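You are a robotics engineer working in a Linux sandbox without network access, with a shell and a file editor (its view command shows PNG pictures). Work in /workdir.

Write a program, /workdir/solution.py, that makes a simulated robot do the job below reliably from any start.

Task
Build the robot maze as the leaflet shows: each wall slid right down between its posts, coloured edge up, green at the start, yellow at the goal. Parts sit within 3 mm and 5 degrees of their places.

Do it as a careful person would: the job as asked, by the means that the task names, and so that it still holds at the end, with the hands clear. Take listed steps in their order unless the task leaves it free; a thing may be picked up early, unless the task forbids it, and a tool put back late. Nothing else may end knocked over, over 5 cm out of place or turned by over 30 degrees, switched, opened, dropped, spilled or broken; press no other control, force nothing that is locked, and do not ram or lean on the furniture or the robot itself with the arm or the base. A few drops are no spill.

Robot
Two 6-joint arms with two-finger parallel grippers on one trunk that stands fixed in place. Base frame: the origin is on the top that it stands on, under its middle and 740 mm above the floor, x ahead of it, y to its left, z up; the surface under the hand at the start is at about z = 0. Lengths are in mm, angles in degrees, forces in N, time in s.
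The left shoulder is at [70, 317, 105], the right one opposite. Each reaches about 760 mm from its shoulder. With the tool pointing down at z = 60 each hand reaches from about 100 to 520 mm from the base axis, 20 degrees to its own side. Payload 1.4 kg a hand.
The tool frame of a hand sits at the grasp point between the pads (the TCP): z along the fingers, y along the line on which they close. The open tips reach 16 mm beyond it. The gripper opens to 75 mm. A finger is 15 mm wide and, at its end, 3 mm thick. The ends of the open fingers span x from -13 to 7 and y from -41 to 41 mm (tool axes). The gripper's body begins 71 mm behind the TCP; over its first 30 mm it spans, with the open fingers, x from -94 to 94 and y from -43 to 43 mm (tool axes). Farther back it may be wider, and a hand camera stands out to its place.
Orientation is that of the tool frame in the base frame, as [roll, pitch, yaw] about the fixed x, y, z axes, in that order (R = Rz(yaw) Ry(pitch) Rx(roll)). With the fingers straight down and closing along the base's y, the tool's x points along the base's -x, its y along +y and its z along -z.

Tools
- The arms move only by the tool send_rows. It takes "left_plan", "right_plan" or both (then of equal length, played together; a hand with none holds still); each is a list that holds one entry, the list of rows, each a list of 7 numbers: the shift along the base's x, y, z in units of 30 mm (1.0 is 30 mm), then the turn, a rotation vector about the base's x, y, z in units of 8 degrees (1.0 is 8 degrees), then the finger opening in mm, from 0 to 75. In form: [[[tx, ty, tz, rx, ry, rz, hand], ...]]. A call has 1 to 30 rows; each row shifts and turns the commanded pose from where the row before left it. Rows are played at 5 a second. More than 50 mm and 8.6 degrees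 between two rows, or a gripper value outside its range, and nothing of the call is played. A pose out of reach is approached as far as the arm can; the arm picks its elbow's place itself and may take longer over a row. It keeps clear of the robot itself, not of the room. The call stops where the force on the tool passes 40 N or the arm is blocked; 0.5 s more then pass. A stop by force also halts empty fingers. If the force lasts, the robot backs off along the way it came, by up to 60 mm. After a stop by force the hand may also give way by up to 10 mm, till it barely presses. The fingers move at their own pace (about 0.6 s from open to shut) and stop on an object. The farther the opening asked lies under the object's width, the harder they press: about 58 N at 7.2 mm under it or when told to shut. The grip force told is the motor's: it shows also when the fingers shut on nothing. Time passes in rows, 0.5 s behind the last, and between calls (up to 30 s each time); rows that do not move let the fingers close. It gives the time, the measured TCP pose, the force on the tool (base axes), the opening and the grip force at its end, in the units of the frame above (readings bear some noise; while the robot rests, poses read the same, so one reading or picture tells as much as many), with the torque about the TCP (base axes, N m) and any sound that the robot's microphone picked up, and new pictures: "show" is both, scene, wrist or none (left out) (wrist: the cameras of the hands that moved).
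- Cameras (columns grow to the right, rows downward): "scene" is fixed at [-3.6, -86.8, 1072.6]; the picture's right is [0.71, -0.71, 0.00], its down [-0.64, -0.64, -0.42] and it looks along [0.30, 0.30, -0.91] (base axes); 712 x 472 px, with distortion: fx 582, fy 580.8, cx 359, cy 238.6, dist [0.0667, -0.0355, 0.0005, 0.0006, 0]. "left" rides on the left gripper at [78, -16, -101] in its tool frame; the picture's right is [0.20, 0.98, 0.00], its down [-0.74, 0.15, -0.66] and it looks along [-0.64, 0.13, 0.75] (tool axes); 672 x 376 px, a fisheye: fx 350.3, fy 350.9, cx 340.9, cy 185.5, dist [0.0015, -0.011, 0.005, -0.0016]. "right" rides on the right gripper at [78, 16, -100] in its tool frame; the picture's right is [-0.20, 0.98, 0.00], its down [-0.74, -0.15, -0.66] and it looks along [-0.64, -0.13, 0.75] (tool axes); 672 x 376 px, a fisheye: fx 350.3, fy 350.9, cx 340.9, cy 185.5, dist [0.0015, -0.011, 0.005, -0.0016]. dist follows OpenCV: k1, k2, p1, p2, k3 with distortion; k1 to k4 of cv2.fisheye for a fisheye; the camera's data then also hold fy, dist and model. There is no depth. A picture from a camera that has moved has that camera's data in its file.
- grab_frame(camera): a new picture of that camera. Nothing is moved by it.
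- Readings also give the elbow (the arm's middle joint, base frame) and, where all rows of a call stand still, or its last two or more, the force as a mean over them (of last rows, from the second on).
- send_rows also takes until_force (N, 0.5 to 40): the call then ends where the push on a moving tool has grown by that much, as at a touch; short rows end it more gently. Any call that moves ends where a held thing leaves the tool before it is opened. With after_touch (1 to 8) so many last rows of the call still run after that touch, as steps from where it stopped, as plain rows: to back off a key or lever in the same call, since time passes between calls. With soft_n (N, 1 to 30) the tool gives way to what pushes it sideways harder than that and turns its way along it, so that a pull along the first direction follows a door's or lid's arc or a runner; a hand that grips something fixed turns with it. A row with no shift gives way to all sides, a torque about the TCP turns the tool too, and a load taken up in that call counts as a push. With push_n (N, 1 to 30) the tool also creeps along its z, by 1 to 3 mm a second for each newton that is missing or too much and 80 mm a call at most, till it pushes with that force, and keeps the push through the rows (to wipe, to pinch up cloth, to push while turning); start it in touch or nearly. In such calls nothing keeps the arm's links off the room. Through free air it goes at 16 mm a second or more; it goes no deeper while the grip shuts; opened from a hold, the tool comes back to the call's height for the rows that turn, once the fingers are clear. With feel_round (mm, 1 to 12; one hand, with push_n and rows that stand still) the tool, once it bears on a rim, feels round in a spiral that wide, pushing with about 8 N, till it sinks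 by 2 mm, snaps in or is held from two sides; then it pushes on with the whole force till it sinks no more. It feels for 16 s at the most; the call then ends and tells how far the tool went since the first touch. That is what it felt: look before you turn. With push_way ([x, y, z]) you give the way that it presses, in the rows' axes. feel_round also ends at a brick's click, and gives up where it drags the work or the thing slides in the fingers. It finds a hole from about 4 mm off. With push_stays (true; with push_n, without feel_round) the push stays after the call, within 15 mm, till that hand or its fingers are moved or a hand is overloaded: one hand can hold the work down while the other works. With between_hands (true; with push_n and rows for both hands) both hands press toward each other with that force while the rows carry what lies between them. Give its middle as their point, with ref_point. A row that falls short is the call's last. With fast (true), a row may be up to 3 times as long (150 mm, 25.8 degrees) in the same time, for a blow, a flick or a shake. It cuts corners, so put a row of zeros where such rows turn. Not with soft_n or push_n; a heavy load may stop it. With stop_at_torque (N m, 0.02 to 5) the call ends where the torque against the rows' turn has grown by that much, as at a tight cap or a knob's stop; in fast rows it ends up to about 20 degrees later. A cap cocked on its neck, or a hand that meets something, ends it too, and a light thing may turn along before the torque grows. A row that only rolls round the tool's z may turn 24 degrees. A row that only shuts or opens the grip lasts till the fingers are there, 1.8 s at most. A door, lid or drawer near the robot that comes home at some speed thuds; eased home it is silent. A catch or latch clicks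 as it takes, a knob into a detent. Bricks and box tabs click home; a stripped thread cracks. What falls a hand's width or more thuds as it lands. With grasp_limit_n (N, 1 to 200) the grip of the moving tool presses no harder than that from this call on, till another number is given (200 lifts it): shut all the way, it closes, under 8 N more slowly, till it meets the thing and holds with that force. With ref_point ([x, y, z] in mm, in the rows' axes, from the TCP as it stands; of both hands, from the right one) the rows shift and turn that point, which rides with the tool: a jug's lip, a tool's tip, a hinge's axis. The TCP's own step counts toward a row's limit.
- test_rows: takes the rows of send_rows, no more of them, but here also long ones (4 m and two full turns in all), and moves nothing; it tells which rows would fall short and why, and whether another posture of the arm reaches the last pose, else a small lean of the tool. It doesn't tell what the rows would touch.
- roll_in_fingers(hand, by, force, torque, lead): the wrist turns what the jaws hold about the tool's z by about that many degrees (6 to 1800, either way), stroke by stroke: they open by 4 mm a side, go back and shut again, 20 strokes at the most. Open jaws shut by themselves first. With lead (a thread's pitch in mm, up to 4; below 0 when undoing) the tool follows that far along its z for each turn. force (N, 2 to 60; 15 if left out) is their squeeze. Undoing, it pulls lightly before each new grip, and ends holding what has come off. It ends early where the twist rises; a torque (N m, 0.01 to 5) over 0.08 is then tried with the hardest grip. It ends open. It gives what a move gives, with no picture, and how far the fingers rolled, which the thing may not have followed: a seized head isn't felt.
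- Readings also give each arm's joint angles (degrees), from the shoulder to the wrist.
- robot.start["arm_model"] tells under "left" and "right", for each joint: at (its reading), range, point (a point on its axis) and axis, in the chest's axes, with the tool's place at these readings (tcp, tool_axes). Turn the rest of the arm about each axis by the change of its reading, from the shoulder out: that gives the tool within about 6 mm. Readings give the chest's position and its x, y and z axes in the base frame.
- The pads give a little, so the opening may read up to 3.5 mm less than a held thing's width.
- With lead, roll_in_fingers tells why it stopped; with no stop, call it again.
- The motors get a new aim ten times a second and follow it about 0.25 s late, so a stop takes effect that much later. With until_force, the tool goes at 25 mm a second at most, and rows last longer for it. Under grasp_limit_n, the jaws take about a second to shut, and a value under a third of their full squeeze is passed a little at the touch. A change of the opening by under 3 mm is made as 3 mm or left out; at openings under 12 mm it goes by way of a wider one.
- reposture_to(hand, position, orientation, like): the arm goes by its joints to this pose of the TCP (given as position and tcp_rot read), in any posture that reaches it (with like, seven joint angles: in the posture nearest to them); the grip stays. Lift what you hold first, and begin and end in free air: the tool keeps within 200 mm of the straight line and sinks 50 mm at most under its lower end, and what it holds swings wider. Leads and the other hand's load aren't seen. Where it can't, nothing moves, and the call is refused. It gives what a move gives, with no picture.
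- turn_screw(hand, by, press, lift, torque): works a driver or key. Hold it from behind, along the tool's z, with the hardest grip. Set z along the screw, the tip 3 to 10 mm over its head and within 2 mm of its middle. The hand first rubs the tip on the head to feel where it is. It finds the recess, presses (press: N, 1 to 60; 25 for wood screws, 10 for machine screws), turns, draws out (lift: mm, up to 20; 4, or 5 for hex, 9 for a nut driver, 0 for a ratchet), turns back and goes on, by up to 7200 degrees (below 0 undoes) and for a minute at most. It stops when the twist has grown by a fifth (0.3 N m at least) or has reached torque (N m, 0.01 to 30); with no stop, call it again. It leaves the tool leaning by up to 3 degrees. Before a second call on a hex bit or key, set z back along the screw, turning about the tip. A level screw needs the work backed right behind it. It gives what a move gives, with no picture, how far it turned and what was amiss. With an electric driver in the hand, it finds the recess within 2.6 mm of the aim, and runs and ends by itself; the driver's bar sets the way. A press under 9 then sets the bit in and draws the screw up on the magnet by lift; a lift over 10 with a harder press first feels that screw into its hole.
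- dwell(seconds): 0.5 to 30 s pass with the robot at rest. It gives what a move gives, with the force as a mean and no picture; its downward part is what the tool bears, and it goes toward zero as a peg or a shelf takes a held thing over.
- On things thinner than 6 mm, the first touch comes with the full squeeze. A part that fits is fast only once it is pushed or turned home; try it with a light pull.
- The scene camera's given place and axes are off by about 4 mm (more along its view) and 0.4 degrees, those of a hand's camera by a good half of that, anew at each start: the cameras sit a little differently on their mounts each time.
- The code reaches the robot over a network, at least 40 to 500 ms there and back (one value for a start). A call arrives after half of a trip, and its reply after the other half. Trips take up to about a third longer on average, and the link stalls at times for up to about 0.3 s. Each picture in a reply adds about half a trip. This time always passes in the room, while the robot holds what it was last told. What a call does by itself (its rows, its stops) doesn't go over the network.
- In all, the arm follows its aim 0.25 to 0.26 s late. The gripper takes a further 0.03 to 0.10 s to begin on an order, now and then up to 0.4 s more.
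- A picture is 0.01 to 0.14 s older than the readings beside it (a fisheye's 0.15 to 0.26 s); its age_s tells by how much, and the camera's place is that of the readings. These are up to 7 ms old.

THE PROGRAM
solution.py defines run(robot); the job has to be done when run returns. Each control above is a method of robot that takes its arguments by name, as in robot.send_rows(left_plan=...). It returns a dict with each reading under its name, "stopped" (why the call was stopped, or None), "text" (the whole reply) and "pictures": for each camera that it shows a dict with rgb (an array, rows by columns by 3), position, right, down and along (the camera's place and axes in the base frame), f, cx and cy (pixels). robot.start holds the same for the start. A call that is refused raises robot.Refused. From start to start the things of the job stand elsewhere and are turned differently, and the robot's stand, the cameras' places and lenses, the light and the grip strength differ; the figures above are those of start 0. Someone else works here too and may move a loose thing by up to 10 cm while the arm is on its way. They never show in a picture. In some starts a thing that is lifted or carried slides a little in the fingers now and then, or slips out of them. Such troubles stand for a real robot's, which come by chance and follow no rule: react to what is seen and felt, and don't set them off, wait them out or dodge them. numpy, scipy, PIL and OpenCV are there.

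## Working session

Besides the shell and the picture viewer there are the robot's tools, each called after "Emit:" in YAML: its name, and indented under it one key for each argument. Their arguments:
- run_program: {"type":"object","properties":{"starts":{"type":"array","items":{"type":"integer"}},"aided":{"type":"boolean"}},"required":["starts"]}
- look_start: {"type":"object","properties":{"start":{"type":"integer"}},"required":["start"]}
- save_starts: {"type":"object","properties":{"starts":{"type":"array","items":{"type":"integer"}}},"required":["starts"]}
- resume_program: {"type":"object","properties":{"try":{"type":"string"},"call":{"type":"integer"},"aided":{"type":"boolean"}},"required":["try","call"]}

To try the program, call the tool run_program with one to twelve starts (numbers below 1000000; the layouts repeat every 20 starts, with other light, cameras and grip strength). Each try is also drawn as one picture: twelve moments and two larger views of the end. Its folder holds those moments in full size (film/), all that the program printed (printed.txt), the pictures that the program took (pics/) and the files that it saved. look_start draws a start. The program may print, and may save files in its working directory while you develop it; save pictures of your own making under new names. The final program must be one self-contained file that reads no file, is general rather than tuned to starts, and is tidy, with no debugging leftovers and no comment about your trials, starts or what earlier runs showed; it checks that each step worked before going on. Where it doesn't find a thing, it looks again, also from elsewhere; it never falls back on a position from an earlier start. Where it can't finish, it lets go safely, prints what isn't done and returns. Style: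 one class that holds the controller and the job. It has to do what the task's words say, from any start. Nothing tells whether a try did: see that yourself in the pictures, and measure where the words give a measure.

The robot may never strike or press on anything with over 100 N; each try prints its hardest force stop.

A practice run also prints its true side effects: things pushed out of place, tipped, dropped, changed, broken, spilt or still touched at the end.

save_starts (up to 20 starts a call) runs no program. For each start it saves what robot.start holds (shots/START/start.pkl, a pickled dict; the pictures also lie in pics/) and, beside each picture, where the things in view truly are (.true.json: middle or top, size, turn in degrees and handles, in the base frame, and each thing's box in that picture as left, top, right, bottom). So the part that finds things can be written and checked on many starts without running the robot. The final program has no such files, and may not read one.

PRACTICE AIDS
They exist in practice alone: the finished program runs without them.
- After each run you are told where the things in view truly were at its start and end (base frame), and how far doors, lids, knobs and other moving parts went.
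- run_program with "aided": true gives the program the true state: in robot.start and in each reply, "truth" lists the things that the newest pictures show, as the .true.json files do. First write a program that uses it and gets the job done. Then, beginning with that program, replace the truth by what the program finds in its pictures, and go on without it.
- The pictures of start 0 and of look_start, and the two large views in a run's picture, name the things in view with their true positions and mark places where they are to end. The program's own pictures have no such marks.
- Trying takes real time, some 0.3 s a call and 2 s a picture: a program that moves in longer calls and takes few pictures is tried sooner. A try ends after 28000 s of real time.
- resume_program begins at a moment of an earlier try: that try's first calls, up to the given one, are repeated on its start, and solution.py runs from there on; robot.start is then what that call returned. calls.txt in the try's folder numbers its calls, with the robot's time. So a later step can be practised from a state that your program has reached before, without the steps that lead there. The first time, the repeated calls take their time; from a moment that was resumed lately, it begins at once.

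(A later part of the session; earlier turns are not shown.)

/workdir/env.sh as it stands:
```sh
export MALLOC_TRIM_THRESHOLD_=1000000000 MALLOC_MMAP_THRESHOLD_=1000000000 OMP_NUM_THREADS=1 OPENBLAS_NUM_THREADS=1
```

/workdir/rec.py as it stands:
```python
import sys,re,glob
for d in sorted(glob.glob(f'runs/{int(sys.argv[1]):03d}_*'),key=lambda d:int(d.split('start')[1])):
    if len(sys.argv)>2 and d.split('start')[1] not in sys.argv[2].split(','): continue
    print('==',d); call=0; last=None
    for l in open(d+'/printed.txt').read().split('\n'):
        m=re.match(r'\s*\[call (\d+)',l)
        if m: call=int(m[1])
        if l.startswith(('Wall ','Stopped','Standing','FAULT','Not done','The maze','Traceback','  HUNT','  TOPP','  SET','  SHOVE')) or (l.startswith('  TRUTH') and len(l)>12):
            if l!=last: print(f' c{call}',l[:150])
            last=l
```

Emit:
run_program:
  starts: [20,21,22,23,24,25,26,27,28,29,30,33]
  aided: true

```text
start 20: the program ran to its end; ended at 908 s after 303 calls; force stops 0; side effects: none; picture: runs/024_start20/film.png
truly, at the start (base frame, mm): red-topped wall middle [238.0, 506.0, 23.0], turned -90.0 degrees; red-topped wall middle [284.0, 54.0, 23.0], turned -90.0 degrees; red-topped wall middle [330.0, 506.0, 23.0], turned -90.0 degrees; red-topped wall middle [376.0, 54.0, 23.0], turned -90.0 degrees; yellow-topped wall middle [284.0, 506.0, 23.0], turned -90.0 degrees; green-topped wall middle [330.0, 54.0, 23.0], turned -90.0 degrees; red-topped wall middle [395.0, 473.0, 23.0], turned 98.0 degrees; red-topped wall middle [422.0, 506.0, 23.0], turned -90.0 degrees; red-topped wall middle [238.0, 54.0, 23.0], turned -90.0 degrees; red-topped wall middle [422.0, 54.0, 23.0], turned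 -90.0 degrees; red scrap tray middle [315.0, -185.0, 13.0], turned -90.0 degrees; new servo middle [275.0, -470.0, 24.0], turned -82.0 degrees; leaflet middle [587.0, -450.0, 133.0], turned -90.0 degrees; burnt servo middle [405.0, -565.0, 24.0], turned -102.0 degrees; scanner head middle [284.0, -565.0, 19.0], turned -75.0 degrees
truly, at the end (base frame, mm): red-topped wall middle [328.0, -81.0, 4.0], turned -14.0 degrees; red-topped wall middle [285.0, 325.0, 28.0], turned 0.0 degrees; red-topped wall middle [375.0, 415.0, 28.0], turned -179.0 degrees; red-topped wall middle [375.0, 235.0, 28.0], turned 0.0 degrees; yellow-topped wall middle [420.0, 190.0, 28.0], turned -90.0 degrees; green-topped wall middle [286.0, 415.0, 28.0], turned 0.0 degrees; red-topped wall middle [420.0, 370.0, 28.0], turned 90.0 degrees; red-topped wall middle [420.0, 280.0, 28.0], turned 91.0 degrees; red-topped wall middle [285.0, 145.0, 28.0], turned 0.0 degrees; red-topped wall middle [240.0, 280.0, 28.0], turned -90.0 degrees; red scrap tray middle [315.0, -185.0, 13.0], turned -90.0 degrees; new servo middle [275.0, -470.0, 24.0], turned -82.0 degrees; leaflet middle [587.0, -450.0, 133.0], turned -90.0 degrees; burnt servo middle [405.0, -565.0, 24.0], turned -102.0 degrees; scanner head middle [284.0, -565.0, 19.0], turned -75.0 degrees
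                                                                                                                                                                                                                                                                                                                                                                                                                                                                                                                                                                                                                                                                                                                                                                                                                                                                                                                                                                                                                                                                                                                                                                                                                                                                                                                                                                                                                                                                                                                                                                                                                                                                                                                                                                                                                                                                                                                                                                                                                                                                                                                                                                                                                                                                                                                                                                                                                                                                                                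                                                                                  
real 630 cpu 127

start 21: the program ran to its end; ended at 580 s after 226 calls; force stops 0; side effects: none; picture: runs/024_start21/film.png
truly, at the start (base frame, mm): red-topped wall middle [238.0, 506.0, 23.0], turned -90.0 degrees; red-topped wall middle [284.0, 54.0, 23.0], turned -90.0 degrees; red-topped wall middle [330.0, 506.0, 23.0], turned -90.0 degrees; red-topped wall middle [376.0, 54.0, 23.0], turned -90.0 degrees; yellow-topped wall middle [284.0, 506.0, 23.0], turned -90.0 degrees; green-topped wall middle [330.0, 54.0, 23.0], turned -90.0 degrees; red-topped wall middle [376.0, 506.0, 23.0], turned -90.0 degrees; red-topped wall middle [422.0, 506.0, 23.0], turned -90.0 degrees; red-topped wall middle [238.0, 54.0, 23.0], turned -90.0 degrees; red-topped wall middle [422.0, 54.0, 23.0], turned -90.0 degrees; red scrap tray middle [315.0, -185.0, 13.0], turned -90.0 degrees; new servo middle [275.0, -470.0, 24.0], turned -82.0 degrees; leaflet middle [587.0, -450.0, 133.0], turned -90.0 degrees; burnt servo middle [405.0, -565.0, 24.0], turned -102.0 degrees; scanner head middle [284.0, -565.0, 19.0], turned -75.0 degrees
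truly, at the end (base frame, mm): red-topped wall middle [240.0, 280.0, 28.0], turned 90.0 degrees; red-topped wall middle [285.0, 145.0, 28.0], turned 0.0 degrees; red-topped wall middle [285.0, 325.0, 28.0], turned -180.0 degrees; red-topped wall middle [375.0, 235.0, 28.0], turned 0.0 degrees; yellow-topped wall middle [420.0, 190.0, 28.0], turned 91.0 degrees; green-topped wall middle [285.0, 415.0, 28.0], turned 0.0 degrees; red-topped wall middle [375.0, 415.0, 28.0], turned -179.0 degrees; red-topped wall middle [420.0, 370.0, 28.0], turned -90.0 degrees; red-topped wall middle [240.0, 190.0, 28.0], turned -90.0 degrees; red-topped wall middle [420.0, 280.0, 28.0], turned -90.0 degrees; red scrap tray middle [315.0, -185.0, 13.0], turned -90.0 degrees; new servo middle [275.0, -470.0, 24.0], turned -82.0 degrees; leaflet middle [587.0, -450.0, 133.0], turned -90.0 degrees; burnt servo middle [405.0, -565.0, 24.0], turned -102.0 degrees; scanner head middle [284.0, -565.0, 19.0], turned -75.0 degrees
                                                                                                                                                                                                                                                                                                                                                                                                                                                                                                                                                                                                                                                                                                                                                                                                                                                                                                                                                                                                                                                                                                                                                                                                                                                                                                                                                                                                                                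                                                                                                                                                                                                                                                                                                                                                                                                                                                                                                                                                                                                                                                                                                                                                                                                                                                                                                                                                                                                                                                                                                                                                   
real 430 cpu 54

start 22: the program ran to its end; ended at 514 s after 186 calls; force stops 0; side effects: none; picture: runs/024_start22/film.png
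truly, at the start (base frame, mm): red-topped wall middle [238.0, 506.0, 23.0], turned -90.0 degrees; red-topped wall middle [284.0, 54.0, 23.0], turned -90.0 degrees; red-topped wall middle [330.0, 506.0, 23.0], turned -90.0 degrees; red-topped wall middle [376.0, 54.0, 23.0], turned -90.0 degrees; yellow-topped wall middle [284.0, 506.0, 23.0], turned -90.0 degrees; green-topped wall middle [330.0, 54.0, 23.0], turned -90.0 degrees; red-topped wall middle [376.0, 506.0, 23.0], turned -90.0 degrees; red-topped wall middle [422.0, 506.0, 23.0], turned -90.0 degrees; red-topped wall middle [238.0, 54.0, 23.0], turned -90.0 degrees; red-topped wall middle [422.0, 54.0, 23.0], turned -90.0 degrees; red scrap tray middle [315.0, -185.0, 13.0], turned -90.0 degrees; new servo middle [275.0, -470.0, 24.0], turned -82.0 degrees; leaflet middle [587.0, -450.0, 133.0], turned -90.0 degrees; burnt servo middle [405.0, -565.0, 24.0], turned -102.0 degrees; scanner head middle [284.0, -565.0, 19.0], turned -75.0 degrees
truly, at the end (base frame, mm): red-topped wall middle [285.0, 325.0, 28.0], turned -180.0 degrees; red-topped wall middle [285.0, 145.0, 28.0], turned 0.0 degrees; red-topped wall middle [375.0, 415.0, 28.0], turned -180.0 degrees; red-topped wall middle [375.0, 235.0, 28.0], turned 0.0 degrees; yellow-topped wall middle [420.0, 190.0, 28.0], turned 90.0 degrees; green-topped wall middle [285.0, 415.0, 28.0], turned 0.0 degrees; red-topped wall middle [420.0, 370.0, 28.0], turned -90.0 degrees; red-topped wall middle [420.0, 280.0, 28.0], turned 91.0 degrees; red-topped wall middle [240.0, 280.0, 28.0], turned -90.0 degrees; red-topped wall middle [240.0, 190.0, 28.0], turned -90.0 degrees; red scrap tray middle [315.0, -185.0, 13.0], turned -90.0 degrees; new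 servo middle [275.0, -470.0, 24.0], turned -82.0 degrees; leaflet middle [587.0, -450.0, 133.0], turned -90.0 degrees; burnt servo middle [405.0, -565.0, 24.0], turned -102.0 degrees; scanner head middle [284.0, -565.0, 19.0], turned -75.0 degrees
                                                                                                                                                                                                                                                                                                                                                                                                                                                                                                                                                                                                                                                                                                                                                                                                                                                                                                                                                                                                                                                                                                                                                                                                                                                                                                                                                                                                                                                                                                                                                                                                                                                                                                                                                                                                                                                                                                                                                                                                                                                                                                                                                                                                                                       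                                                                                                                                                                                                                                                                                                                                            
real 377 cpu 49

start 23: the program ran to its end; ended at 1066 s after 275 calls; force stops 0; side effects: none; picture: runs/024_start23/film.png
truly, at the start (base frame, mm): red-topped wall middle [188.0, 506.0, 23.0], turned -90.0 degrees; red-topped wall middle [234.0, 54.0, 23.0], turned -90.0 degrees; red-topped wall middle [280.0, 506.0, 23.0], turned -90.0 degrees; red-topped wall middle [326.0, 54.0, 23.0], turned -90.0 degrees; yellow-topped wall middle [234.0, 506.0, 23.0], turned -90.0 degrees; green-topped wall middle [280.0, 54.0, 23.0], turned -90.0 degrees; red-topped wall middle [326.0, 506.0, 23.0], turned -90.0 degrees; red-topped wall middle [372.0, 506.0, 23.0], turned -90.0 degrees; red-topped wall middle [188.0, 54.0, 23.0], turned -90.0 degrees; red-topped wall middle [372.0, 54.0, 23.0], turned -90.0 degrees; leaflet middle [537.0, -450.0, 133.0], turned -90.0 degrees; red scrap tray middle [265.0, -185.0, 13.0], turned -90.0 degrees; new servo middle [225.0, -470.0, 24.0], turned -82.0 degrees; burnt servo middle [355.0, -565.0, 24.0], turned -102.0 degrees; scanner head middle [234.0, -565.0, 19.0], turned -75.0 degrees
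truly, at the end (base frame, mm): red-topped wall middle [235.0, 325.0, 28.0], turned -179.0 degrees; red-topped wall middle [235.0, 145.0, 28.0], turned 0.0 degrees; red-topped wall middle [325.0, 415.0, 28.0], turned -180.0 degrees; red-topped wall middle [436.0, -118.0, 4.0], turned -152.0 degrees; yellow-topped wall middle [370.0, 190.0, 28.0], turned 90.0 degrees; green-topped wall middle [235.0, 415.0, 28.0], turned 0.0 degrees; red-topped wall middle [370.0, 370.0, 28.0], turned -90.0 degrees; red-topped wall middle [370.0, 280.0, 28.0], turned 90.0 degrees; red-topped wall middle [190.0, 280.0, 28.0], turned -90.0 degrees; red-topped wall middle [344.0, 206.0, 16.0], turned -85.0 degrees; leaflet middle [537.0, -450.0, 133.0], turned -90.0 degrees; red scrap tray middle [265.0, -185.0, 13.0], turned -90.0 degrees; new servo middle [225.0, -470.0, 24.0], turned -82.0 degrees; burnt servo middle [355.0, -565.0, 24.0], turned -102.0 degrees; scanner head middle [234.0, -565.0, 19.0], turned -75.0 degrees
                                                                                                                                                                                                                                                                                                                                                                                                                                                                                                                                                                                                                                                                                                                                                                                                                                                                                                                                                                                                                                                                                                                                                                                                                                                                                                                                                                                                                             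                                                                                                                                                                                                                                                                                                                                                                                                                                                                                                                                                                                                                                                                                                                                                                                                                                                                                                                                                                                                                                                                                                                                                     
real 745 cpu 223

start 24: the program ran to its end; ended at 489 s after 175 calls; force stops 0; side effects: none; picture: runs/024_start24/film.png
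truly, at the start (base frame, mm): red-topped wall middle [238.0, 506.0, 23.0], turned -90.0 degrees; red-topped wall middle [284.0, 54.0, 23.0], turned -90.0 degrees; red-topped wall middle [330.0, 506.0, 23.0], turned -90.0 degrees; red-topped wall middle [376.0, 54.0, 23.0], turned -90.0 degrees; yellow-topped wall middle [284.0, 506.0, 23.0], turned -90.0 degrees; green-topped wall middle [330.0, 54.0, 23.0], turned -90.0 degrees; red-topped wall middle [376.0, 506.0, 23.0], turned -90.0 degrees; red-topped wall middle [422.0, 506.0, 23.0], turned -90.0 degrees; red-topped wall middle [238.0, 54.0, 23.0], turned -90.0 degrees; red-topped wall middle [422.0, 54.0, 23.0], turned -90.0 degrees; red scrap tray middle [315.0, -185.0, 13.0], turned -90.0 degrees; new servo middle [275.0, -470.0, 24.0], turned -82.0 degrees; leaflet middle [587.0, -450.0, 133.0], turned -90.0 degrees; burnt servo middle [405.0, -565.0, 24.0], turned -102.0 degrees; scanner head middle [284.0, -565.0, 19.0], turned -75.0 degrees
truly, at the end (base frame, mm): red-topped wall middle [240.0, 280.0, 28.0], turned 90.0 degrees; red-topped wall middle [285.0, 145.0, 28.0], turned 0.0 degrees; red-topped wall middle [285.0, 325.0, 28.0], turned -180.0 degrees; red-topped wall middle [375.0, 235.0, 28.0], turned 0.0 degrees; yellow-topped wall middle [420.0, 190.0, 28.0], turned 90.0 degrees; green-topped wall middle [285.0, 415.0, 28.0], turned 1.0 degrees; red-topped wall middle [375.0, 415.0, 28.0], turned 180.0 degrees; red-topped wall middle [420.0, 370.0, 28.0], turned -90.0 degrees; red-topped wall middle [240.0, 190.0, 28.0], turned -90.0 degrees; red-topped wall middle [420.0, 280.0, 28.0], turned -90.0 degrees; red scrap tray middle [315.0, -185.0, 13.0], turned -90.0 degrees; new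 servo middle [275.0, -470.0, 24.0], turned -82.0 degrees; leaflet middle [587.0, -450.0, 133.0], turned -90.0 degrees; burnt servo middle [405.0, -565.0, 24.0], turned -102.0 degrees; scanner head middle [284.0, -565.0, 19.0], turned -75.0 degrees
                                                                                                                                                                                                                                                                                                                                                                                                                                                                                                                                                                                                                                                                                                                                                                                                                                                                                                                                                                                                                                                                                                                                                                                                                                                                                                                                                                                                                                                                                                                                                                                                                                                                                                                                                                                                                                                                                                                                                                                                                                                                                                                                                                                                                                       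                                                                                                                                                                                                                                                                                                                                            
real 386 cpu 61

start 25: the program ran to its end; ended at 630 s after 215 calls; force stops 0; side effects: none; picture: runs/024_start25/film.png
truly, at the start (base frame, mm): red-topped wall middle [238.0, 506.0, 23.0], turned -90.0 degrees; red-topped wall middle [284.0, 54.0, 23.0], turned -90.0 degrees; red-topped wall middle [330.0, 506.0, 23.0], turned -90.0 degrees; red-topped wall middle [376.0, 54.0, 23.0], turned -90.0 degrees; yellow-topped wall middle [284.0, 506.0, 23.0], turned -90.0 degrees; green-topped wall middle [330.0, 54.0, 23.0], turned -90.0 degrees; red-topped wall middle [376.0, 506.0, 23.0], turned -90.0 degrees; red-topped wall middle [422.0, 506.0, 23.0], turned -90.0 degrees; red-topped wall middle [238.0, 54.0, 23.0], turned -90.0 degrees; red-topped wall middle [422.0, 54.0, 23.0], turned -90.0 degrees; red scrap tray middle [315.0, -185.0, 13.0], turned -90.0 degrees; new servo middle [275.0, -470.0, 24.0], turned -82.0 degrees; leaflet middle [587.0, -450.0, 133.0], turned -90.0 degrees; burnt servo middle [405.0, -565.0, 24.0], turned -102.0 degrees; scanner head middle [284.0, -565.0, 19.0], turned -75.0 degrees
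truly, at the end (base frame, mm): red-topped wall middle [285.0, 325.0, 28.0], turned -180.0 degrees; red-topped wall middle [285.0, 145.0, 28.0], turned 0.0 degrees; red-topped wall middle [375.0, 415.0, 28.0], turned -180.0 degrees; red-topped wall middle [375.0, 235.0, 28.0], turned 0.0 degrees; yellow-topped wall middle [420.0, 190.0, 28.0], turned 91.0 degrees; green-topped wall middle [285.0, 415.0, 28.0], turned 0.0 degrees; red-topped wall middle [420.0, 370.0, 28.0], turned -90.0 degrees; red-topped wall middle [420.0, 280.0, 28.0], turned 90.0 degrees; red-topped wall middle [240.0, 280.0, 28.0], turned -90.0 degrees; red-topped wall middle [240.0, 190.0, 28.0], turned -90.0 degrees; red scrap tray middle [315.0, -185.0, 13.0], turned -90.0 degrees; new servo middle [275.0, -470.0, 24.0], turned -82.0 degrees; leaflet middle [587.0, -450.0, 133.0], turned -90.0 degrees; burnt servo middle [405.0, -565.0, 24.0], turned -102.0 degrees; scanner head middle [284.0, -565.0, 19.0], turned -75.0 degrees
                                                                                                                                                                                                                                                                                                                                                                                                                                                                                                                                                                                                                                                                                                                                                                                                                                                                                                                                                                                                                                                                                                                                                                                                                                                                                                                                                                                                                                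                                                                                                                                                                                                                                                                                                                                                                                                                                                                                                                                                                                                                                                                                                                                                                                                                                                                                                                                                                                                                                                                                                                                                   
real 433 cpu 51

start 26: the program ran to its end; ended at 616 s after 240 calls; force stops 0; side effects: none; picture: runs/024_start26/film.png
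truly, at the start (base frame, mm): red-topped wall middle [238.0, 506.0, 23.0], turned -90.0 degrees; red-topped wall middle [284.0, 54.0, 23.0], turned -90.0 degrees; red-topped wall middle [330.0, 506.0, 23.0], turned -90.0 degrees; red-topped wall middle [376.0, 54.0, 23.0], turned -90.0 degrees; yellow-topped wall middle [284.0, 506.0, 23.0], turned -90.0 degrees; green-topped wall middle [330.0, 54.0, 23.0], turned -90.0 degrees; red-topped wall middle [376.0, 506.0, 23.0], turned -90.0 degrees; red-topped wall middle [422.0, 506.0, 23.0], turned -90.0 degrees; red-topped wall middle [238.0, 54.0, 23.0], turned -90.0 degrees; red-topped wall middle [422.0, 54.0, 23.0], turned -90.0 degrees; red scrap tray middle [315.0, -185.0, 13.0], turned -90.0 degrees; new servo middle [275.0, -470.0, 24.0], turned -82.0 degrees; leaflet middle [587.0, -450.0, 133.0], turned -90.0 degrees; burnt servo middle [405.0, -565.0, 24.0], turned -102.0 degrees; scanner head middle [284.0, -565.0, 19.0], turned -75.0 degrees
truly, at the end (base frame, mm): red-topped wall middle [285.0, 325.0, 28.0], turned -180.0 degrees; red-topped wall middle [285.0, 145.0, 28.0], turned 0.0 degrees; red-topped wall middle [375.0, 415.0, 28.0], turned -180.0 degrees; red-topped wall middle [375.0, 235.0, 28.0], turned 0.0 degrees; yellow-topped wall middle [420.0, 190.0, 28.0], turned 90.0 degrees; green-topped wall middle [285.0, 415.0, 28.0], turned 0.0 degrees; red-topped wall middle [420.0, 370.0, 28.0], turned -90.0 degrees; red-topped wall middle [420.0, 280.0, 28.0], turned 90.0 degrees; red-topped wall middle [240.0, 280.0, 28.0], turned -90.0 degrees; red-topped wall middle [240.0, 190.0, 28.0], turned -90.0 degrees; red scrap tray middle [315.0, -185.0, 13.0], turned -90.0 degrees; new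 servo middle [275.0, -470.0, 24.0], turned -82.0 degrees; leaflet middle [587.0, -450.0, 133.0], turned -90.0 degrees; burnt servo middle [405.0, -565.0, 24.0], turned -102.0 degrees; scanner head middle [284.0, -565.0, 19.0], turned -75.0 degrees
                                                                                                                                                                                                                                                                                                                                                                                                                                                                                                                                                                                                                                                                                                                                                                                                                                                                                                                                                                                                                                                                                                                                                                                                                                                                                                                                                                                                                                                                                                                                                                                                                                                                                                                                                                                                                                                                                                                                                                                                                                                                                                                                                                                                                                       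                                                                                                                                                                                                                                                                                                                                            
real 444 cpu 53

start 27: the program ran to its end; ended at 554 s after 216 calls; force stops 0; side effects: none; picture: runs/024_start27/film.png
truly, at the start (base frame, mm): red-topped wall middle [238.0, 506.0, 23.0], turned -90.0 degrees; red-topped wall middle [284.0, 54.0, 23.0], turned -90.0 degrees; red-topped wall middle [330.0, 506.0, 23.0], turned -90.0 degrees; red-topped wall middle [376.0, 54.0, 23.0], turned -90.0 degrees; yellow-topped wall middle [284.0, 506.0, 23.0], turned -90.0 degrees; green-topped wall middle [330.0, 54.0, 23.0], turned -90.0 degrees; red-topped wall middle [376.0, 506.0, 23.0], turned -90.0 degrees; red-topped wall middle [422.0, 506.0, 23.0], turned -90.0 degrees; red-topped wall middle [238.0, 54.0, 23.0], turned -90.0 degrees; red-topped wall middle [422.0, 54.0, 23.0], turned -90.0 degrees; red scrap tray middle [315.0, -185.0, 13.0], turned -90.0 degrees; new servo middle [275.0, -470.0, 24.0], turned -82.0 degrees; leaflet middle [587.0, -450.0, 133.0], turned -90.0 degrees; burnt servo middle [405.0, -565.0, 24.0], turned -102.0 degrees; scanner head middle [284.0, -565.0, 19.0], turned -75.0 degrees
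truly, at the end (base frame, mm): red-topped wall middle [285.0, 325.0, 28.0], turned -180.0 degrees; red-topped wall middle [285.0, 145.0, 28.0], turned 0.0 degrees; red-topped wall middle [375.0, 415.0, 28.0], turned -180.0 degrees; red-topped wall middle [375.0, 235.0, 28.0], turned 0.0 degrees; yellow-topped wall middle [420.0, 190.0, 28.0], turned -90.0 degrees; green-topped wall middle [285.0, 415.0, 28.0], turned 0.0 degrees; red-topped wall middle [420.0, 370.0, 28.0], turned -89.0 degrees; red-topped wall middle [420.0, 280.0, 28.0], turned 90.0 degrees; red-topped wall middle [240.0, 280.0, 28.0], turned -90.0 degrees; red-topped wall middle [240.0, 190.0, 28.0], turned -90.0 degrees; red scrap tray middle [315.0, -185.0, 13.0], turned -90.0 degrees; new servo middle [275.0, -470.0, 24.0], turned -82.0 degrees; leaflet middle [587.0, -450.0, 133.0], turned -90.0 degrees; burnt servo middle [405.0, -565.0, 24.0], turned -102.0 degrees; scanner head middle [284.0, -565.0, 19.0], turned -75.0 degrees
                                                                                                                                                                                                                                                                                                                                                                                                                                                                                                                                                                                                                                                                                                                                                                                                                                                                                                                                                                                                                                                                                                                                                                                                                                                                                                                                                                                                                               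                                                                                                                                                                                                                                                                                                                                                                                                                                                                                                                                                                                                                                                                                                                                                                                                                                                                                                                                                                                                                                                                                                                                                    
real 409 cpu 49

start 28: the program ran to its end; ended at 773 s after 286 calls; force stops 0; side effects: none; picture: runs/024_start28/film.png
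truly, at the start (base frame, mm): red-topped wall middle [238.0, 506.0, 23.0], turned -90.0 degrees; red-topped wall middle [284.0, 54.0, 23.0], turned -90.0 degrees; red-topped wall middle [330.0, 506.0, 23.0], turned -90.0 degrees; red-topped wall middle [376.0, 54.0, 23.0], turned -90.0 degrees; yellow-topped wall middle [284.0, 506.0, 23.0], turned -90.0 degrees; green-topped wall middle [330.0, 54.0, 23.0], turned -90.0 degrees; red-topped wall middle [376.0, 506.0, 23.0], turned -90.0 degrees; red-topped wall middle [422.0, 506.0, 23.0], turned -90.0 degrees; red-topped wall middle [238.0, 54.0, 23.0], turned -90.0 degrees; red-topped wall middle [422.0, 54.0, 23.0], turned -90.0 degrees; red scrap tray middle [315.0, -185.0, 13.0], turned -90.0 degrees; new servo middle [275.0, -470.0, 24.0], turned -82.0 degrees; leaflet middle [587.0, -450.0, 133.0], turned -90.0 degrees; burnt servo middle [405.0, -565.0, 24.0], turned -102.0 degrees; scanner head middle [284.0, -565.0, 19.0], turned -75.0 degrees
truly, at the end (base frame, mm): red-topped wall middle [240.0, 190.0, 28.0], turned 90.0 degrees; red-topped wall middle [285.0, 145.0, 28.0], turned 0.0 degrees; red-topped wall middle [285.0, 325.0, 28.0], turned -180.0 degrees; red-topped wall middle [375.0, 235.0, 28.0], turned 0.0 degrees; yellow-topped wall middle [420.0, 190.0, 28.0], turned 90.0 degrees; green-topped wall middle [285.0, 415.0, 28.0], turned 0.0 degrees; red-topped wall middle [375.0, 415.0, 28.0], turned -179.0 degrees; red-topped wall middle [420.0, 370.0, 28.0], turned -90.0 degrees; red-topped wall middle [240.0, 280.0, 28.0], turned -89.0 degrees; red-topped wall middle [420.0, 280.0, 28.0], turned -89.0 degrees; red scrap tray middle [315.0, -185.0, 13.0], turned -90.0 degrees; new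 servo middle [275.0, -470.0, 24.0], turned -82.0 degrees; leaflet middle [587.0, -450.0, 133.0], turned -90.0 degrees; burnt servo middle [405.0, -565.0, 24.0], turned -102.0 degrees; scanner head middle [284.0, -565.0, 19.0], turned -75.0 degrees
                                                                                                                                                                                                                                                                                                                                                                                                                                                                                                                                                                                                                                                                                                                                                                                                                                                                                                                                                                                                                                                                                                                                                                                                                                                                                                                                                                                                                                                                                                                                                                                                                                                                                                                                                                                                                                                                                                                                                                                                                                                                                                                                                                                                                                       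                                                                                                                                                                                                                                                                                                                                            
real 583 cpu 97

start 29: the program ran to its end; ended at 620 s after 231 calls; force stops 0; side effects: none; picture: runs/024_start29/film.png
truly, at the start (base frame, mm): red-topped wall middle [238.0, 506.0, 23.0], turned -90.0 degrees; red-topped wall middle [284.0, 54.0, 23.0], turned -90.0 degrees; red-topped wall middle [330.0, 506.0, 23.0], turned -90.0 degrees; red-topped wall middle [376.0, 54.0, 23.0], turned -90.0 degrees; yellow-topped wall middle [284.0, 506.0, 23.0], turned -90.0 degrees; green-topped wall middle [330.0, 54.0, 23.0], turned -90.0 degrees; red-topped wall middle [376.0, 506.0, 23.0], turned -90.0 degrees; red-topped wall middle [422.0, 506.0, 23.0], turned -90.0 degrees; red-topped wall middle [238.0, 54.0, 23.0], turned -90.0 degrees; red-topped wall middle [422.0, 54.0, 23.0], turned -90.0 degrees; red scrap tray middle [315.0, -185.0, 13.0], turned -90.0 degrees; new servo middle [275.0, -470.0, 24.0], turned -82.0 degrees; leaflet middle [587.0, -450.0, 133.0], turned -90.0 degrees; burnt servo middle [405.0, -565.0, 24.0], turned -102.0 degrees; scanner head middle [284.0, -565.0, 19.0], turned -75.0 degrees
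truly, at the end (base frame, mm): red-topped wall middle [285.0, 325.0, 28.0], turned -179.0 degrees; red-topped wall middle [285.0, 145.0, 28.0], turned 0.0 degrees; red-topped wall middle [240.0, 190.0, 28.0], turned 90.0 degrees; red-topped wall middle [375.0, 235.0, 28.0], turned 0.0 degrees; yellow-topped wall middle [420.0, 190.0, 28.0], turned 90.0 degrees; green-topped wall middle [285.0, 415.0, 28.0], turned 0.0 degrees; red-topped wall middle [375.0, 415.0, 28.0], turned -180.0 degrees; red-topped wall middle [420.0, 370.0, 28.0], turned 90.0 degrees; red-topped wall middle [240.0, 280.0, 28.0], turned -90.0 degrees; red-topped wall middle [420.0, 280.0, 28.0], turned -90.0 degrees; red scrap tray middle [315.0, -185.0, 13.0], turned -90.0 degrees; new servo middle [275.0, -470.0, 24.0], turned -82.0 degrees; leaflet middle [587.0, -450.0, 133.0], turned -90.0 degrees; burnt servo middle [405.0, -565.0, 24.0], turned -102.0 degrees; scanner head middle [284.0, -565.0, 19.0], turned -75.0 degrees
                                                                                                                                                                                                                                                                                                                                                                                                                                                                                                                                                                                                                                                                                                                                                                                                                                                                                                                                                                                                                                                                                                                                                                                                                                                                                                                                                                                                                                 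                                                                                                                                                                                                                                                                                                                                                                                                                                                                                                                                                                                                                                                                                                                                                                                                                                                                                                                                                                                                                                                                                                                                                  
real 448 cpu 61

start 30: the program ran to its end; ended at 626 s after 228 calls; force stops 0; side effects: none; picture: runs/024_start30/film.png
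truly, at the start (base frame, mm): red-topped wall middle [238.0, 506.0, 23.0], turned -90.0 degrees; red-topped wall middle [284.0, 54.0, 23.0], turned -90.0 degrees; red-topped wall middle [330.0, 506.0, 23.0], turned -90.0 degrees; red-topped wall middle [376.0, 54.0, 23.0], turned -90.0 degrees; yellow-topped wall middle [284.0, 506.0, 23.0], turned -90.0 degrees; green-topped wall middle [330.0, 54.0, 23.0], turned -90.0 degrees; red-topped wall middle [376.0, 506.0, 23.0], turned -90.0 degrees; red-topped wall middle [422.0, 506.0, 23.0], turned -90.0 degrees; red-topped wall middle [238.0, 54.0, 23.0], turned -90.0 degrees; red-topped wall middle [422.0, 54.0, 23.0], turned -90.0 degrees; red scrap tray middle [315.0, -185.0, 13.0], turned -90.0 degrees; new servo middle [275.0, -470.0, 24.0], turned -82.0 degrees; leaflet middle [587.0, -450.0, 133.0], turned -90.0 degrees; burnt servo middle [405.0, -565.0, 24.0], turned -102.0 degrees; scanner head middle [284.0, -565.0, 19.0], turned -75.0 degrees
truly, at the end (base frame, mm): red-topped wall middle [375.0, 415.0, 28.0], turned -180.0 degrees; red-topped wall middle [285.0, 325.0, 28.0], turned 0.0 degrees; red-topped wall middle [364.0, 453.0, 10.0], turned -179.0 degrees; red-topped wall middle [375.0, 235.0, 28.0], turned 0.0 degrees; yellow-topped wall middle [420.0, 190.0, 28.0], turned 90.0 degrees; green-topped wall middle [285.0, 415.0, 28.0], turned 0.0 degrees; red-topped wall middle [420.0, 370.0, 28.0], turned -90.0 degrees; red-topped wall middle [420.0, 280.0, 28.0], turned 90.0 degrees; red-topped wall middle [285.0, 145.0, 28.0], turned 0.0 degrees; red-topped wall middle [240.0, 280.0, 28.0], turned -90.0 degrees; red scrap tray middle [315.0, -185.0, 13.0], turned -90.0 degrees; new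 servo middle [275.0, -470.0, 24.0], turned -82.0 degrees; leaflet middle [587.0, -450.0, 133.0], turned -90.0 degrees; burnt servo middle [405.0, -565.0, 24.0], turned -102.0 degrees; scanner head middle [284.0, -565.0, 19.0], turned -75.0 degrees
                                                                                                                                                                                                                                                                                                                                                                                                                                                                                                                                                                                                                                                                                                                                                                                                                                                                                                                                                                                                                                                                                                                                                                                                                                                                                                                                                                                                                                                                                                                                                                                                                                                                                                                                                                                                                                                                                                                                                                                                                                                                                                                                                                                                                                       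                                                                                                                                                                                                                                                                                                                                            
real 464 cpu 75

start 33: the program ran to its end; ended at 498 s after 194 calls; force stops 0; side effects: none; picture: runs/024_start33/film.png
truly, at the start (base frame, mm): red-topped wall middle [206.0, 510.0, 23.0], turned 96.0 degrees; red-topped wall middle [234.0, 54.0, 23.0], turned -90.0 degrees; red-topped wall middle [280.0, 506.0, 23.0], turned -90.0 degrees; red-topped wall middle [326.0, 54.0, 23.0], turned -90.0 degrees; yellow-topped wall middle [234.0, 506.0, 23.0], turned -90.0 degrees; green-topped wall middle [280.0, 54.0, 23.0], turned -90.0 degrees; red-topped wall middle [326.0, 506.0, 23.0], turned -90.0 degrees; red-topped wall middle [372.0, 506.0, 23.0], turned -90.0 degrees; red-topped wall middle [188.0, 54.0, 23.0], turned -90.0 degrees; red-topped wall middle [372.0, 54.0, 23.0], turned -90.0 degrees; leaflet middle [537.0, -450.0, 133.0], turned -90.0 degrees; red scrap tray middle [265.0, -185.0, 13.0], turned -90.0 degrees; new servo middle [225.0, -470.0, 24.0], turned -82.0 degrees; burnt servo middle [355.0, -565.0, 24.0], turned -102.0 degrees; scanner head middle [234.0, -565.0, 19.0], turned -75.0 degrees
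truly, at the end (base frame, mm): red-topped wall middle [190.0, 190.0, 28.0], turned -90.0 degrees; red-topped wall middle [235.0, 145.0, 28.0], turned 0.0 degrees; red-topped wall middle [235.0, 325.0, 28.0], turned -180.0 degrees; red-topped wall middle [325.0, 235.0, 28.0], turned 0.0 degrees; yellow-topped wall middle [370.0, 190.0, 28.0], turned 90.0 degrees; green-topped wall middle [235.0, 415.0, 28.0], turned 0.0 degrees; red-topped wall middle [325.0, 415.0, 28.0], turned -180.0 degrees; red-topped wall middle [370.0, 370.0, 28.0], turned -90.0 degrees; red-topped wall middle [190.0, 280.0, 28.0], turned -90.0 degrees; red-topped wall middle [370.0, 280.0, 28.0], turned -90.0 degrees; leaflet middle [537.0, -450.0, 133.0], turned -90.0 degrees; red scrap tray middle [265.0, -185.0, 13.0], turned -90.0 degrees; new servo middle [225.0, -470.0, 24.0], turned -82.0 degrees; burnt servo middle [355.0, -565.0, 24.0], turned -102.0 degrees; scanner head middle [234.0, -565.0, 19.0], turned -75.0 degrees
                                                                                                                                                                                                                                                                                                                                                                                                                                                                                                                                                                                                                                                                                                                                                                                                                                                                                                                                                                                                                                                                                                                                                                                                                                                                                                                                                                                                                               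                                                                                                                                                                                                                                                                                                                                                                                                                                                                                                                                                                                                                                                                                                                                                                                                                                                                                                                                                                                                                                                                                                                                                    
real 392 cpu 49
```

```bash
cd /workdir && source env.sh && python rec.py 024 20 23 30 2>&1 | cut -c1-200 | head -150
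```

```text
== runs/024_start20
 c7   HUNT red left red [242.8 517.5  22.7] yaw 90 tilt 0 pitch -0
 c9   HUNT yellow left yellow [289.4 517.3  22.8] yaw 90 tilt 0 pitch -0
 c15 FAULT drop from row 21 of 30
 c17 Wall 1: the wall has left the fingers.
 c21   TRUTH [('y', [392.0, 265.0, 16.0], 98.0, 90)]
 c23   HUNT red scene red [243.  516.8  23.7] yaw 90 tilt 0 pitch 0
 c25   HUNT yellow scene yellow [397.3 276.4  16.5] yaw -82 tilt 90 pitch 0
 c29   TOPPLED 2.9
 c45   SET DOWN [286. 234.  28. 124. 130.   1.]
 c127 FAULT drop from row 10 of 24
 c128 Wall 6: the wall has left the fingers.
 c132   TRUTH [('r', [280.0, 372.0, 16.0], -138.0, 90)]
 c134   HUNT red scene red [285.5 383.3  15.9] yaw 42 tilt 90 pitch -0
 c149   SET DOWN [ 287.  246.   27. -124. -130.   -1.]
 c152   TOPPLED 0.0
 c152 Wall 6: the wall has left the fingers.
 c167   TRUTH [('r', [328.0, -81.0, 4.0], -14.0, 90)]
 c169   HUNT red scene None
 c233 Wall 10: the wall is no longer where it was.
 c237   TRUTH [('r', [328.0, -81.0, 4.0], -14.0, 90)]
 c239   HUNT red scene None
 c242 Wall 10: the wall is no longer where it was.
 c246   TRUTH [('r', [328.0, -81.0, 4.0], -14.0, 90)]
 c248   HUNT red scene None
 c251 Wall 10: the wall is no longer where it was.
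 c255   TRUTH [('r', [328.0, -81.0, 4.0], -14.0, 90)]
 c257   HUNT red scene None
 c260 Wall 10: the wall is no longer where it was.
 c264   TRUTH [('r', [328.0, -81.0, 4.0], -14.0, 90)]
 c266   HUNT red scene None
 c269 Wall 10: the wall is no longer where it was.
 c273   TRUTH [('r', [328.0, -81.0, 4.0], -14.0, 90)]
 c275   HUNT red scene None
 c279   TRUTH [('r', [328.0, -81.0, 4.0], -14.0, 90)]
 c287 Wall 10: no red wall was found that can be taken.
 c289   TRUTH [('r', [328.0, -81.0, 4.0], -14.0, 90)]
 c300 Wall 10: no red wall was found that can be taken.
 c303 Not done: the red wall at (-90, -90) of step 6.
```

```bash
cd /workdir && cat rec.py; cat env.sh; grep -n -E "search|HUNT|TRUTH|refit|Wall|TOPPLED|grasped|edge_grip|FAULT" runs/024_start20/printed.txt | sed -n 1,400p | awk 'NR>35' | cut -c1-170 | head -120
```

```text
import sys,re,glob
for d in sorted(glob.glob(f'runs/{int(sys.argv[1]):03d}_*'),key=lambda d:int(d.split('start')[1])):
    if len(sys.argv)>2 and d.split('start')[1] not in sys.argv[2].split(','): continue
    print('==',d); call=0; last=None
    for l in open(d+'/printed.txt').read().split('\n'):
        m=re.match(r'\s*\[call (\d+)',l)
        if m: call=int(m[1])
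        if l.startswith(('Wall ','Stopped','Standing','FAULT','Not done','The maze','Traceback','  HUNT','  TOPP','  SET','  SHOVE')) or (l.startswith('  TRUTH') and len(l)>12):
            if l!=last: print(f' c{call}',l[:150])
            last=l
export MALLOC_TRIM_THRESHOLD_=1000000000 MALLOC_MMAP_THRESHOLD_=1000000000 OMP_NUM_THREADS=1 OPENBLAS_NUM_THREADS=1
66:  search yellow ['left', 'left'] yellow [397.4 277.9  18.1] yaw -84 tilt 91 pitch 5
67:  refit yellow [397.5 276.4  16.6] yaw -82 tilt 90 pitch 0 0.99 145
68:  refit yellow [397.3 276.4  16.5] yaw -82 tilt 90 pitch 0 0.98 173
69:  refit yellow [371.6 275.2  17.9] yaw -84 tilt 90 pitch 0 0.51 75
70:  refit yellow [371.7 274.1  14.5] yaw -82 tilt 90 pitch 0 0.67 96
71:  refit yellow [397.4 276.4  16.7] yaw -82 tilt 89 pitch 0 0.99 147
72:  refit yellow [397.1 276.3  17. ] yaw -82 tilt 89 pitch 0 0.98 172
73:  HUNT yellow scene yellow [397.3 276.4  16.5] yaw -82 tilt 90 pitch 0
77:  edge_grip yellow [397.3 276.4  16.5] yaw -82 tilt 90 pitch 0 0
78:  edge_grip yellow [397.3 276.4  16.5] yaw -82 tilt 90 pitch 0 0
81:  refit yellow [397.7 276.3  17.1] yaw -82 tilt 90 pitch 1 0.99 232
82:  grasped 31.0 [-1.1  0.2  1.7  0.3 -0.1  0.1] [0.6, 0.2, 4.4]
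83:  TOPPLED 2.9
91:  refit yellow [294.8 240.5  27. ] yaw -91 tilt 0 pitch -0 0.97 167
92:  grasped 7.4 [ 0.2 -0.9 -1.1  0.2 -0.1 -0. ] [-1.1, 1.0, 1.6]
114:  refit red [426.1 517.2  24.8] yaw 90 tilt 0 pitch 0 0.99 155
115:  grasped 7.4 [-0.  -0.1 -0.   0.   0.4  0. ] [-1.8, 0.0, 1.3]
137:  refit red [399.9 483.6  24.4] yaw 98 tilt 0 pitch 0 0.99 182
138:  grasped 7.4 [ 1.5 -0.2 -1.2  0.1 -0.   0.1] [-0.1, 0.6, 1.4]
160:  refit red [334.4 517.1  24. ] yaw 90 tilt 0 pitch 0 0.99 162
161:  grasped 7.4 [-0.1 -0.4 -0.7 -0.2  0.4  0.1] [-0.1, 1.3, 1.6]
189:  refit green [335.5  65.   24.9] yaw -90 tilt 0 pitch 0 0.96 154
191:  refit green [335.6  65.4  25.1] yaw -90 tilt 0 pitch 0 0.95 153
192:  grasped 7.4 [-1.2  0.2 -0.1  0.1 -0.   0.1] [-0.2, 0.4, 1.8]
214:  refit red [241.9 516.8  24.5] yaw 90 tilt 0 pitch 0 0.99 155
215:  grasped 7.4 [ 0.3  0.4 -0.8 -0.2  0.7  0. ] [0.2, 1.5, 2.3]
219:FAULT drop from row 10 of 24
221:Wall 6: the wall has left the fingers.
225:  TRUTH [('r', [280.0, 372.0, 16.0], -138.0, 90)]
226:  search red ['scene'] red [282.4 381.2  26.7] yaw 44 tilt 102 pitch 15
229:  search red ['left', 'left'] red [285.5 383.4  16.9] yaw 42 tilt 92 pitch 1
230:  refit red [285.2 383.   16.1] yaw 42 tilt 90 pitch 0 1.0 153
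231:  refit red [285.5 383.3  15.9] yaw 42 tilt 90 pitch -0 1.0 147
232:  refit red [303.1 364.2  16.4] yaw 42 tilt 90 pitch 0 0.0 0
233:  refit red [302.8 364.   17.3] yaw 42 tilt 90 pitch 0 0.75 101
234:  refit red [285.3 383.   16. ] yaw 43 tilt 92 pitch 1 1.0 149
235:  refit red [285.6 383.5  15.7] yaw 42 tilt 92 pitch 1 0.98 145
236:  HUNT red scene red [285.5 383.3  15.9] yaw 42 tilt 90 pitch -0
240:  edge_grip red [285.5 383.3  15.9] yaw 42 tilt 90 pitch -0 -12
241:  edge_grip red [285.5 383.3  15.9] yaw 42 tilt 90 pitch -0 -12
244:  refit red [285.9 383.3  15.8] yaw 42 tilt 90 pitch -0 0.98 186
245:  grasped 31.0 [-0.  -1.4  2.6  0.1 -0.1  0.2] [1.0, 0.8, 10.5]
250:  edge_grip red [290.3 245.9  16. ] yaw -90 tilt 90 pitch 0 0
253:  refit red [293.2 245.3  15.8] yaw -90 tilt 90 pitch 0 1.0 200
255:  refit red [293.1 245.4  16.3] yaw -90 tilt 90 pitch -0 0.98 221
256:  grasped 31.0 [-2.5 -1.2  2.6  0.1  0.2  0. ] [1.2, -1.7, 9.8]
257:  TOPPLED 0.0
258:Wall 6: the wall has left the fingers.
262:  TRUTH [('r', [328.0, -81.0, 4.0], -14.0, 90)]
263:  search red ['scene'] red [224.6 511.5  12.9] yaw 90 tilt 127 pitch -0
267:  search red ['left', 'left'] False
268:  HUNT red scene None
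275:  refit red [289.7  64.3  25.1] yaw -90 tilt 0 pitch 0 0.94 145
276:  grasped 7.4 [-0.4 -0.  -1.9  0.3 -0.1  0.3] [-1.7, 2.1, 1.3]
301:  refit red [381.7  65.1  25. ] yaw -90 tilt 0 pitch 0 0.94 147
302:  grasped 7.4 [ 0.3 -0.7 -0.5  0.5  0.3  0.1] [-0.1, 0.7, 0.9]
327:  refit red [242.6  63.8  26.6] yaw -90 tilt 0 pitch 0 0.94 146
328:  grasped 7.4 [ 0.2 -0.9 -0.8 -0.1  0.  -0. ] [0.6, 0.2, 2.8]
356:  refit red [427.   65.4  24.4] yaw -90 tilt 0 pitch -0 0.94 137
358:  refit red [427.3  65.1  24.1] yaw -90 tilt 0 pitch -0 0.95 149
359:  grasped 7.4 [ 0.  -0.9 -1.5  0.3  0.1  0.1] [-1.1, 1.0, 1.1]
382:  refit red [321.1 -73.9  23. ] yaw 167 tilt 0 pitch -0 0.09 6
383:Wall 10: the wall is no longer where it was.
387:  TRUTH [('r', [328.0, -81.0, 4.0], -14.0, 90)]
388:  search red ['scene'] red [224.  517.5  10.8] yaw 89 tilt 119 pitch 0
392:  search red ['left', 'left'] False
393:  HUNT red scene None
398:  refit red [321.1 -73.9  23. ] yaw 167 tilt 0 pitch -0 0.08 5
399:Wall 10: the wall is no longer where it was.
403:  TRUTH [('r', [328.0, -81.0, 4.0], -14.0, 90)]
404:  search red ['scene'] red [223.9 521.3  10.3] yaw 89 tilt 116 pitch -0
408:  search red ['left', 'left'] False
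409:  HUNT red scene None
414:  refit red [321.1 -73.9  23. ] yaw 167 tilt 0 pitch -0 0.09 6
415:Wall 10: the wall is no longer where it was.
419:  TRUTH [('r', [328.0, -81.0, 4.0], -14.0, 90)]
420:  search red ['scene'] red [224.3 523.3  12.2] yaw 90 tilt 124 pitch 0
424:  search red ['left', 'left'] False
425:  HUNT red scene None
430:  refit red [321.1 -73.9  23. ] yaw 167 tilt 0 pitch -0 0.08 5
431:Wall 10: the wall is no longer where it was.
435:  TRUTH [('r', [328.0, -81.0, 4.0], -14.0, 90)]
436:  search red ['scene'] red [224.5 523.4  12.4] yaw 90 tilt 125 pitch 0
440:  search red ['left', 'left'] False
441:  HUNT red scene None
446:  refit red [321.1 -73.9  23. ] yaw 167 tilt 0 pitch -0 0.08 5
447:Wall 10: the wall is no longer where it was.
451:  TRUTH [('r', [328.0, -81.0, 4.0], -14.0, 90)]
452:  search red ['scene'] red [224.5 510.9  11.4] yaw 90 tilt 120 pitch -0
455:  search red ['left', 'left'] False
456:  HUNT red scene None
462:  TRUTH [('r', [328.0, -81.0, 4.0], -14.0, 90)]
463:  TRUTH [('r', [328.0, -81.0, 4.0], -14.0, 90)]
467:  TRUTH [('r', [328.0, -81.0, 4.0], -14.0, 90)]
468:  TRUTH [('r', [328.0, -81.0, 4.0], -14.0, 90)]
472:  TRUTH [('r', [328.0, -81.0, 4.0], -14.0, 90)]
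473:  TRUTH [('r', [328.0, -81.0, 4.0], -14.0, 90)]
477:  TRUTH [('r', [328.0, -81.0, 4.0], -14.0, 90)]
478:  TRUTH [('r', [328.0, -81.0, 4.0], -14.0, 90)]
482:  TRUTH [('r', [328.0, -81.0, 4.0], -14.0, 90)]
483:  TRUTH [('r', [328.0, -81.0, 4.0], -14.0, 90)]
485:Wall 10: no red wall was found that can be taken.
489:  TRUTH [('r', [328.0, -81.0, 4.0], -14.0, 90)]
496:  TRUTH [('r', [328.0, -81.0, 4.0], -14.0, 90)]
497:  TRUTH [('r', [328.0, -81.0, 4.0], -14.0, 90)]
501:  TRUTH [('r', [328.0, -81.0, 4.0], -14.0, 90)]
502:  TRUTH [('r', [328.0, -81.0, 4.0], -14.0, 90)]
506:  TRUTH [('r', [328.0, -81.0, 4.0], -14.0, 90)]
507:  TRUTH [('r', [328.0, -81.0, 4.0], -14.0, 90)]
511:  TRUTH [('r', [328.0, -81.0, 4.0], -14.0, 90)]
512:  TRUTH [('r', [328.0, -81.0, 4.0], -14.0, 90)]
516:  TRUTH [('r', [328.0, -81.0, 4.0], -14.0, 90)]
517:  TRUTH [('r', [328.0, -81.0, 4.0], -14.0, 90)]
519:Wall 10: no red wall was found that can be taken.
```

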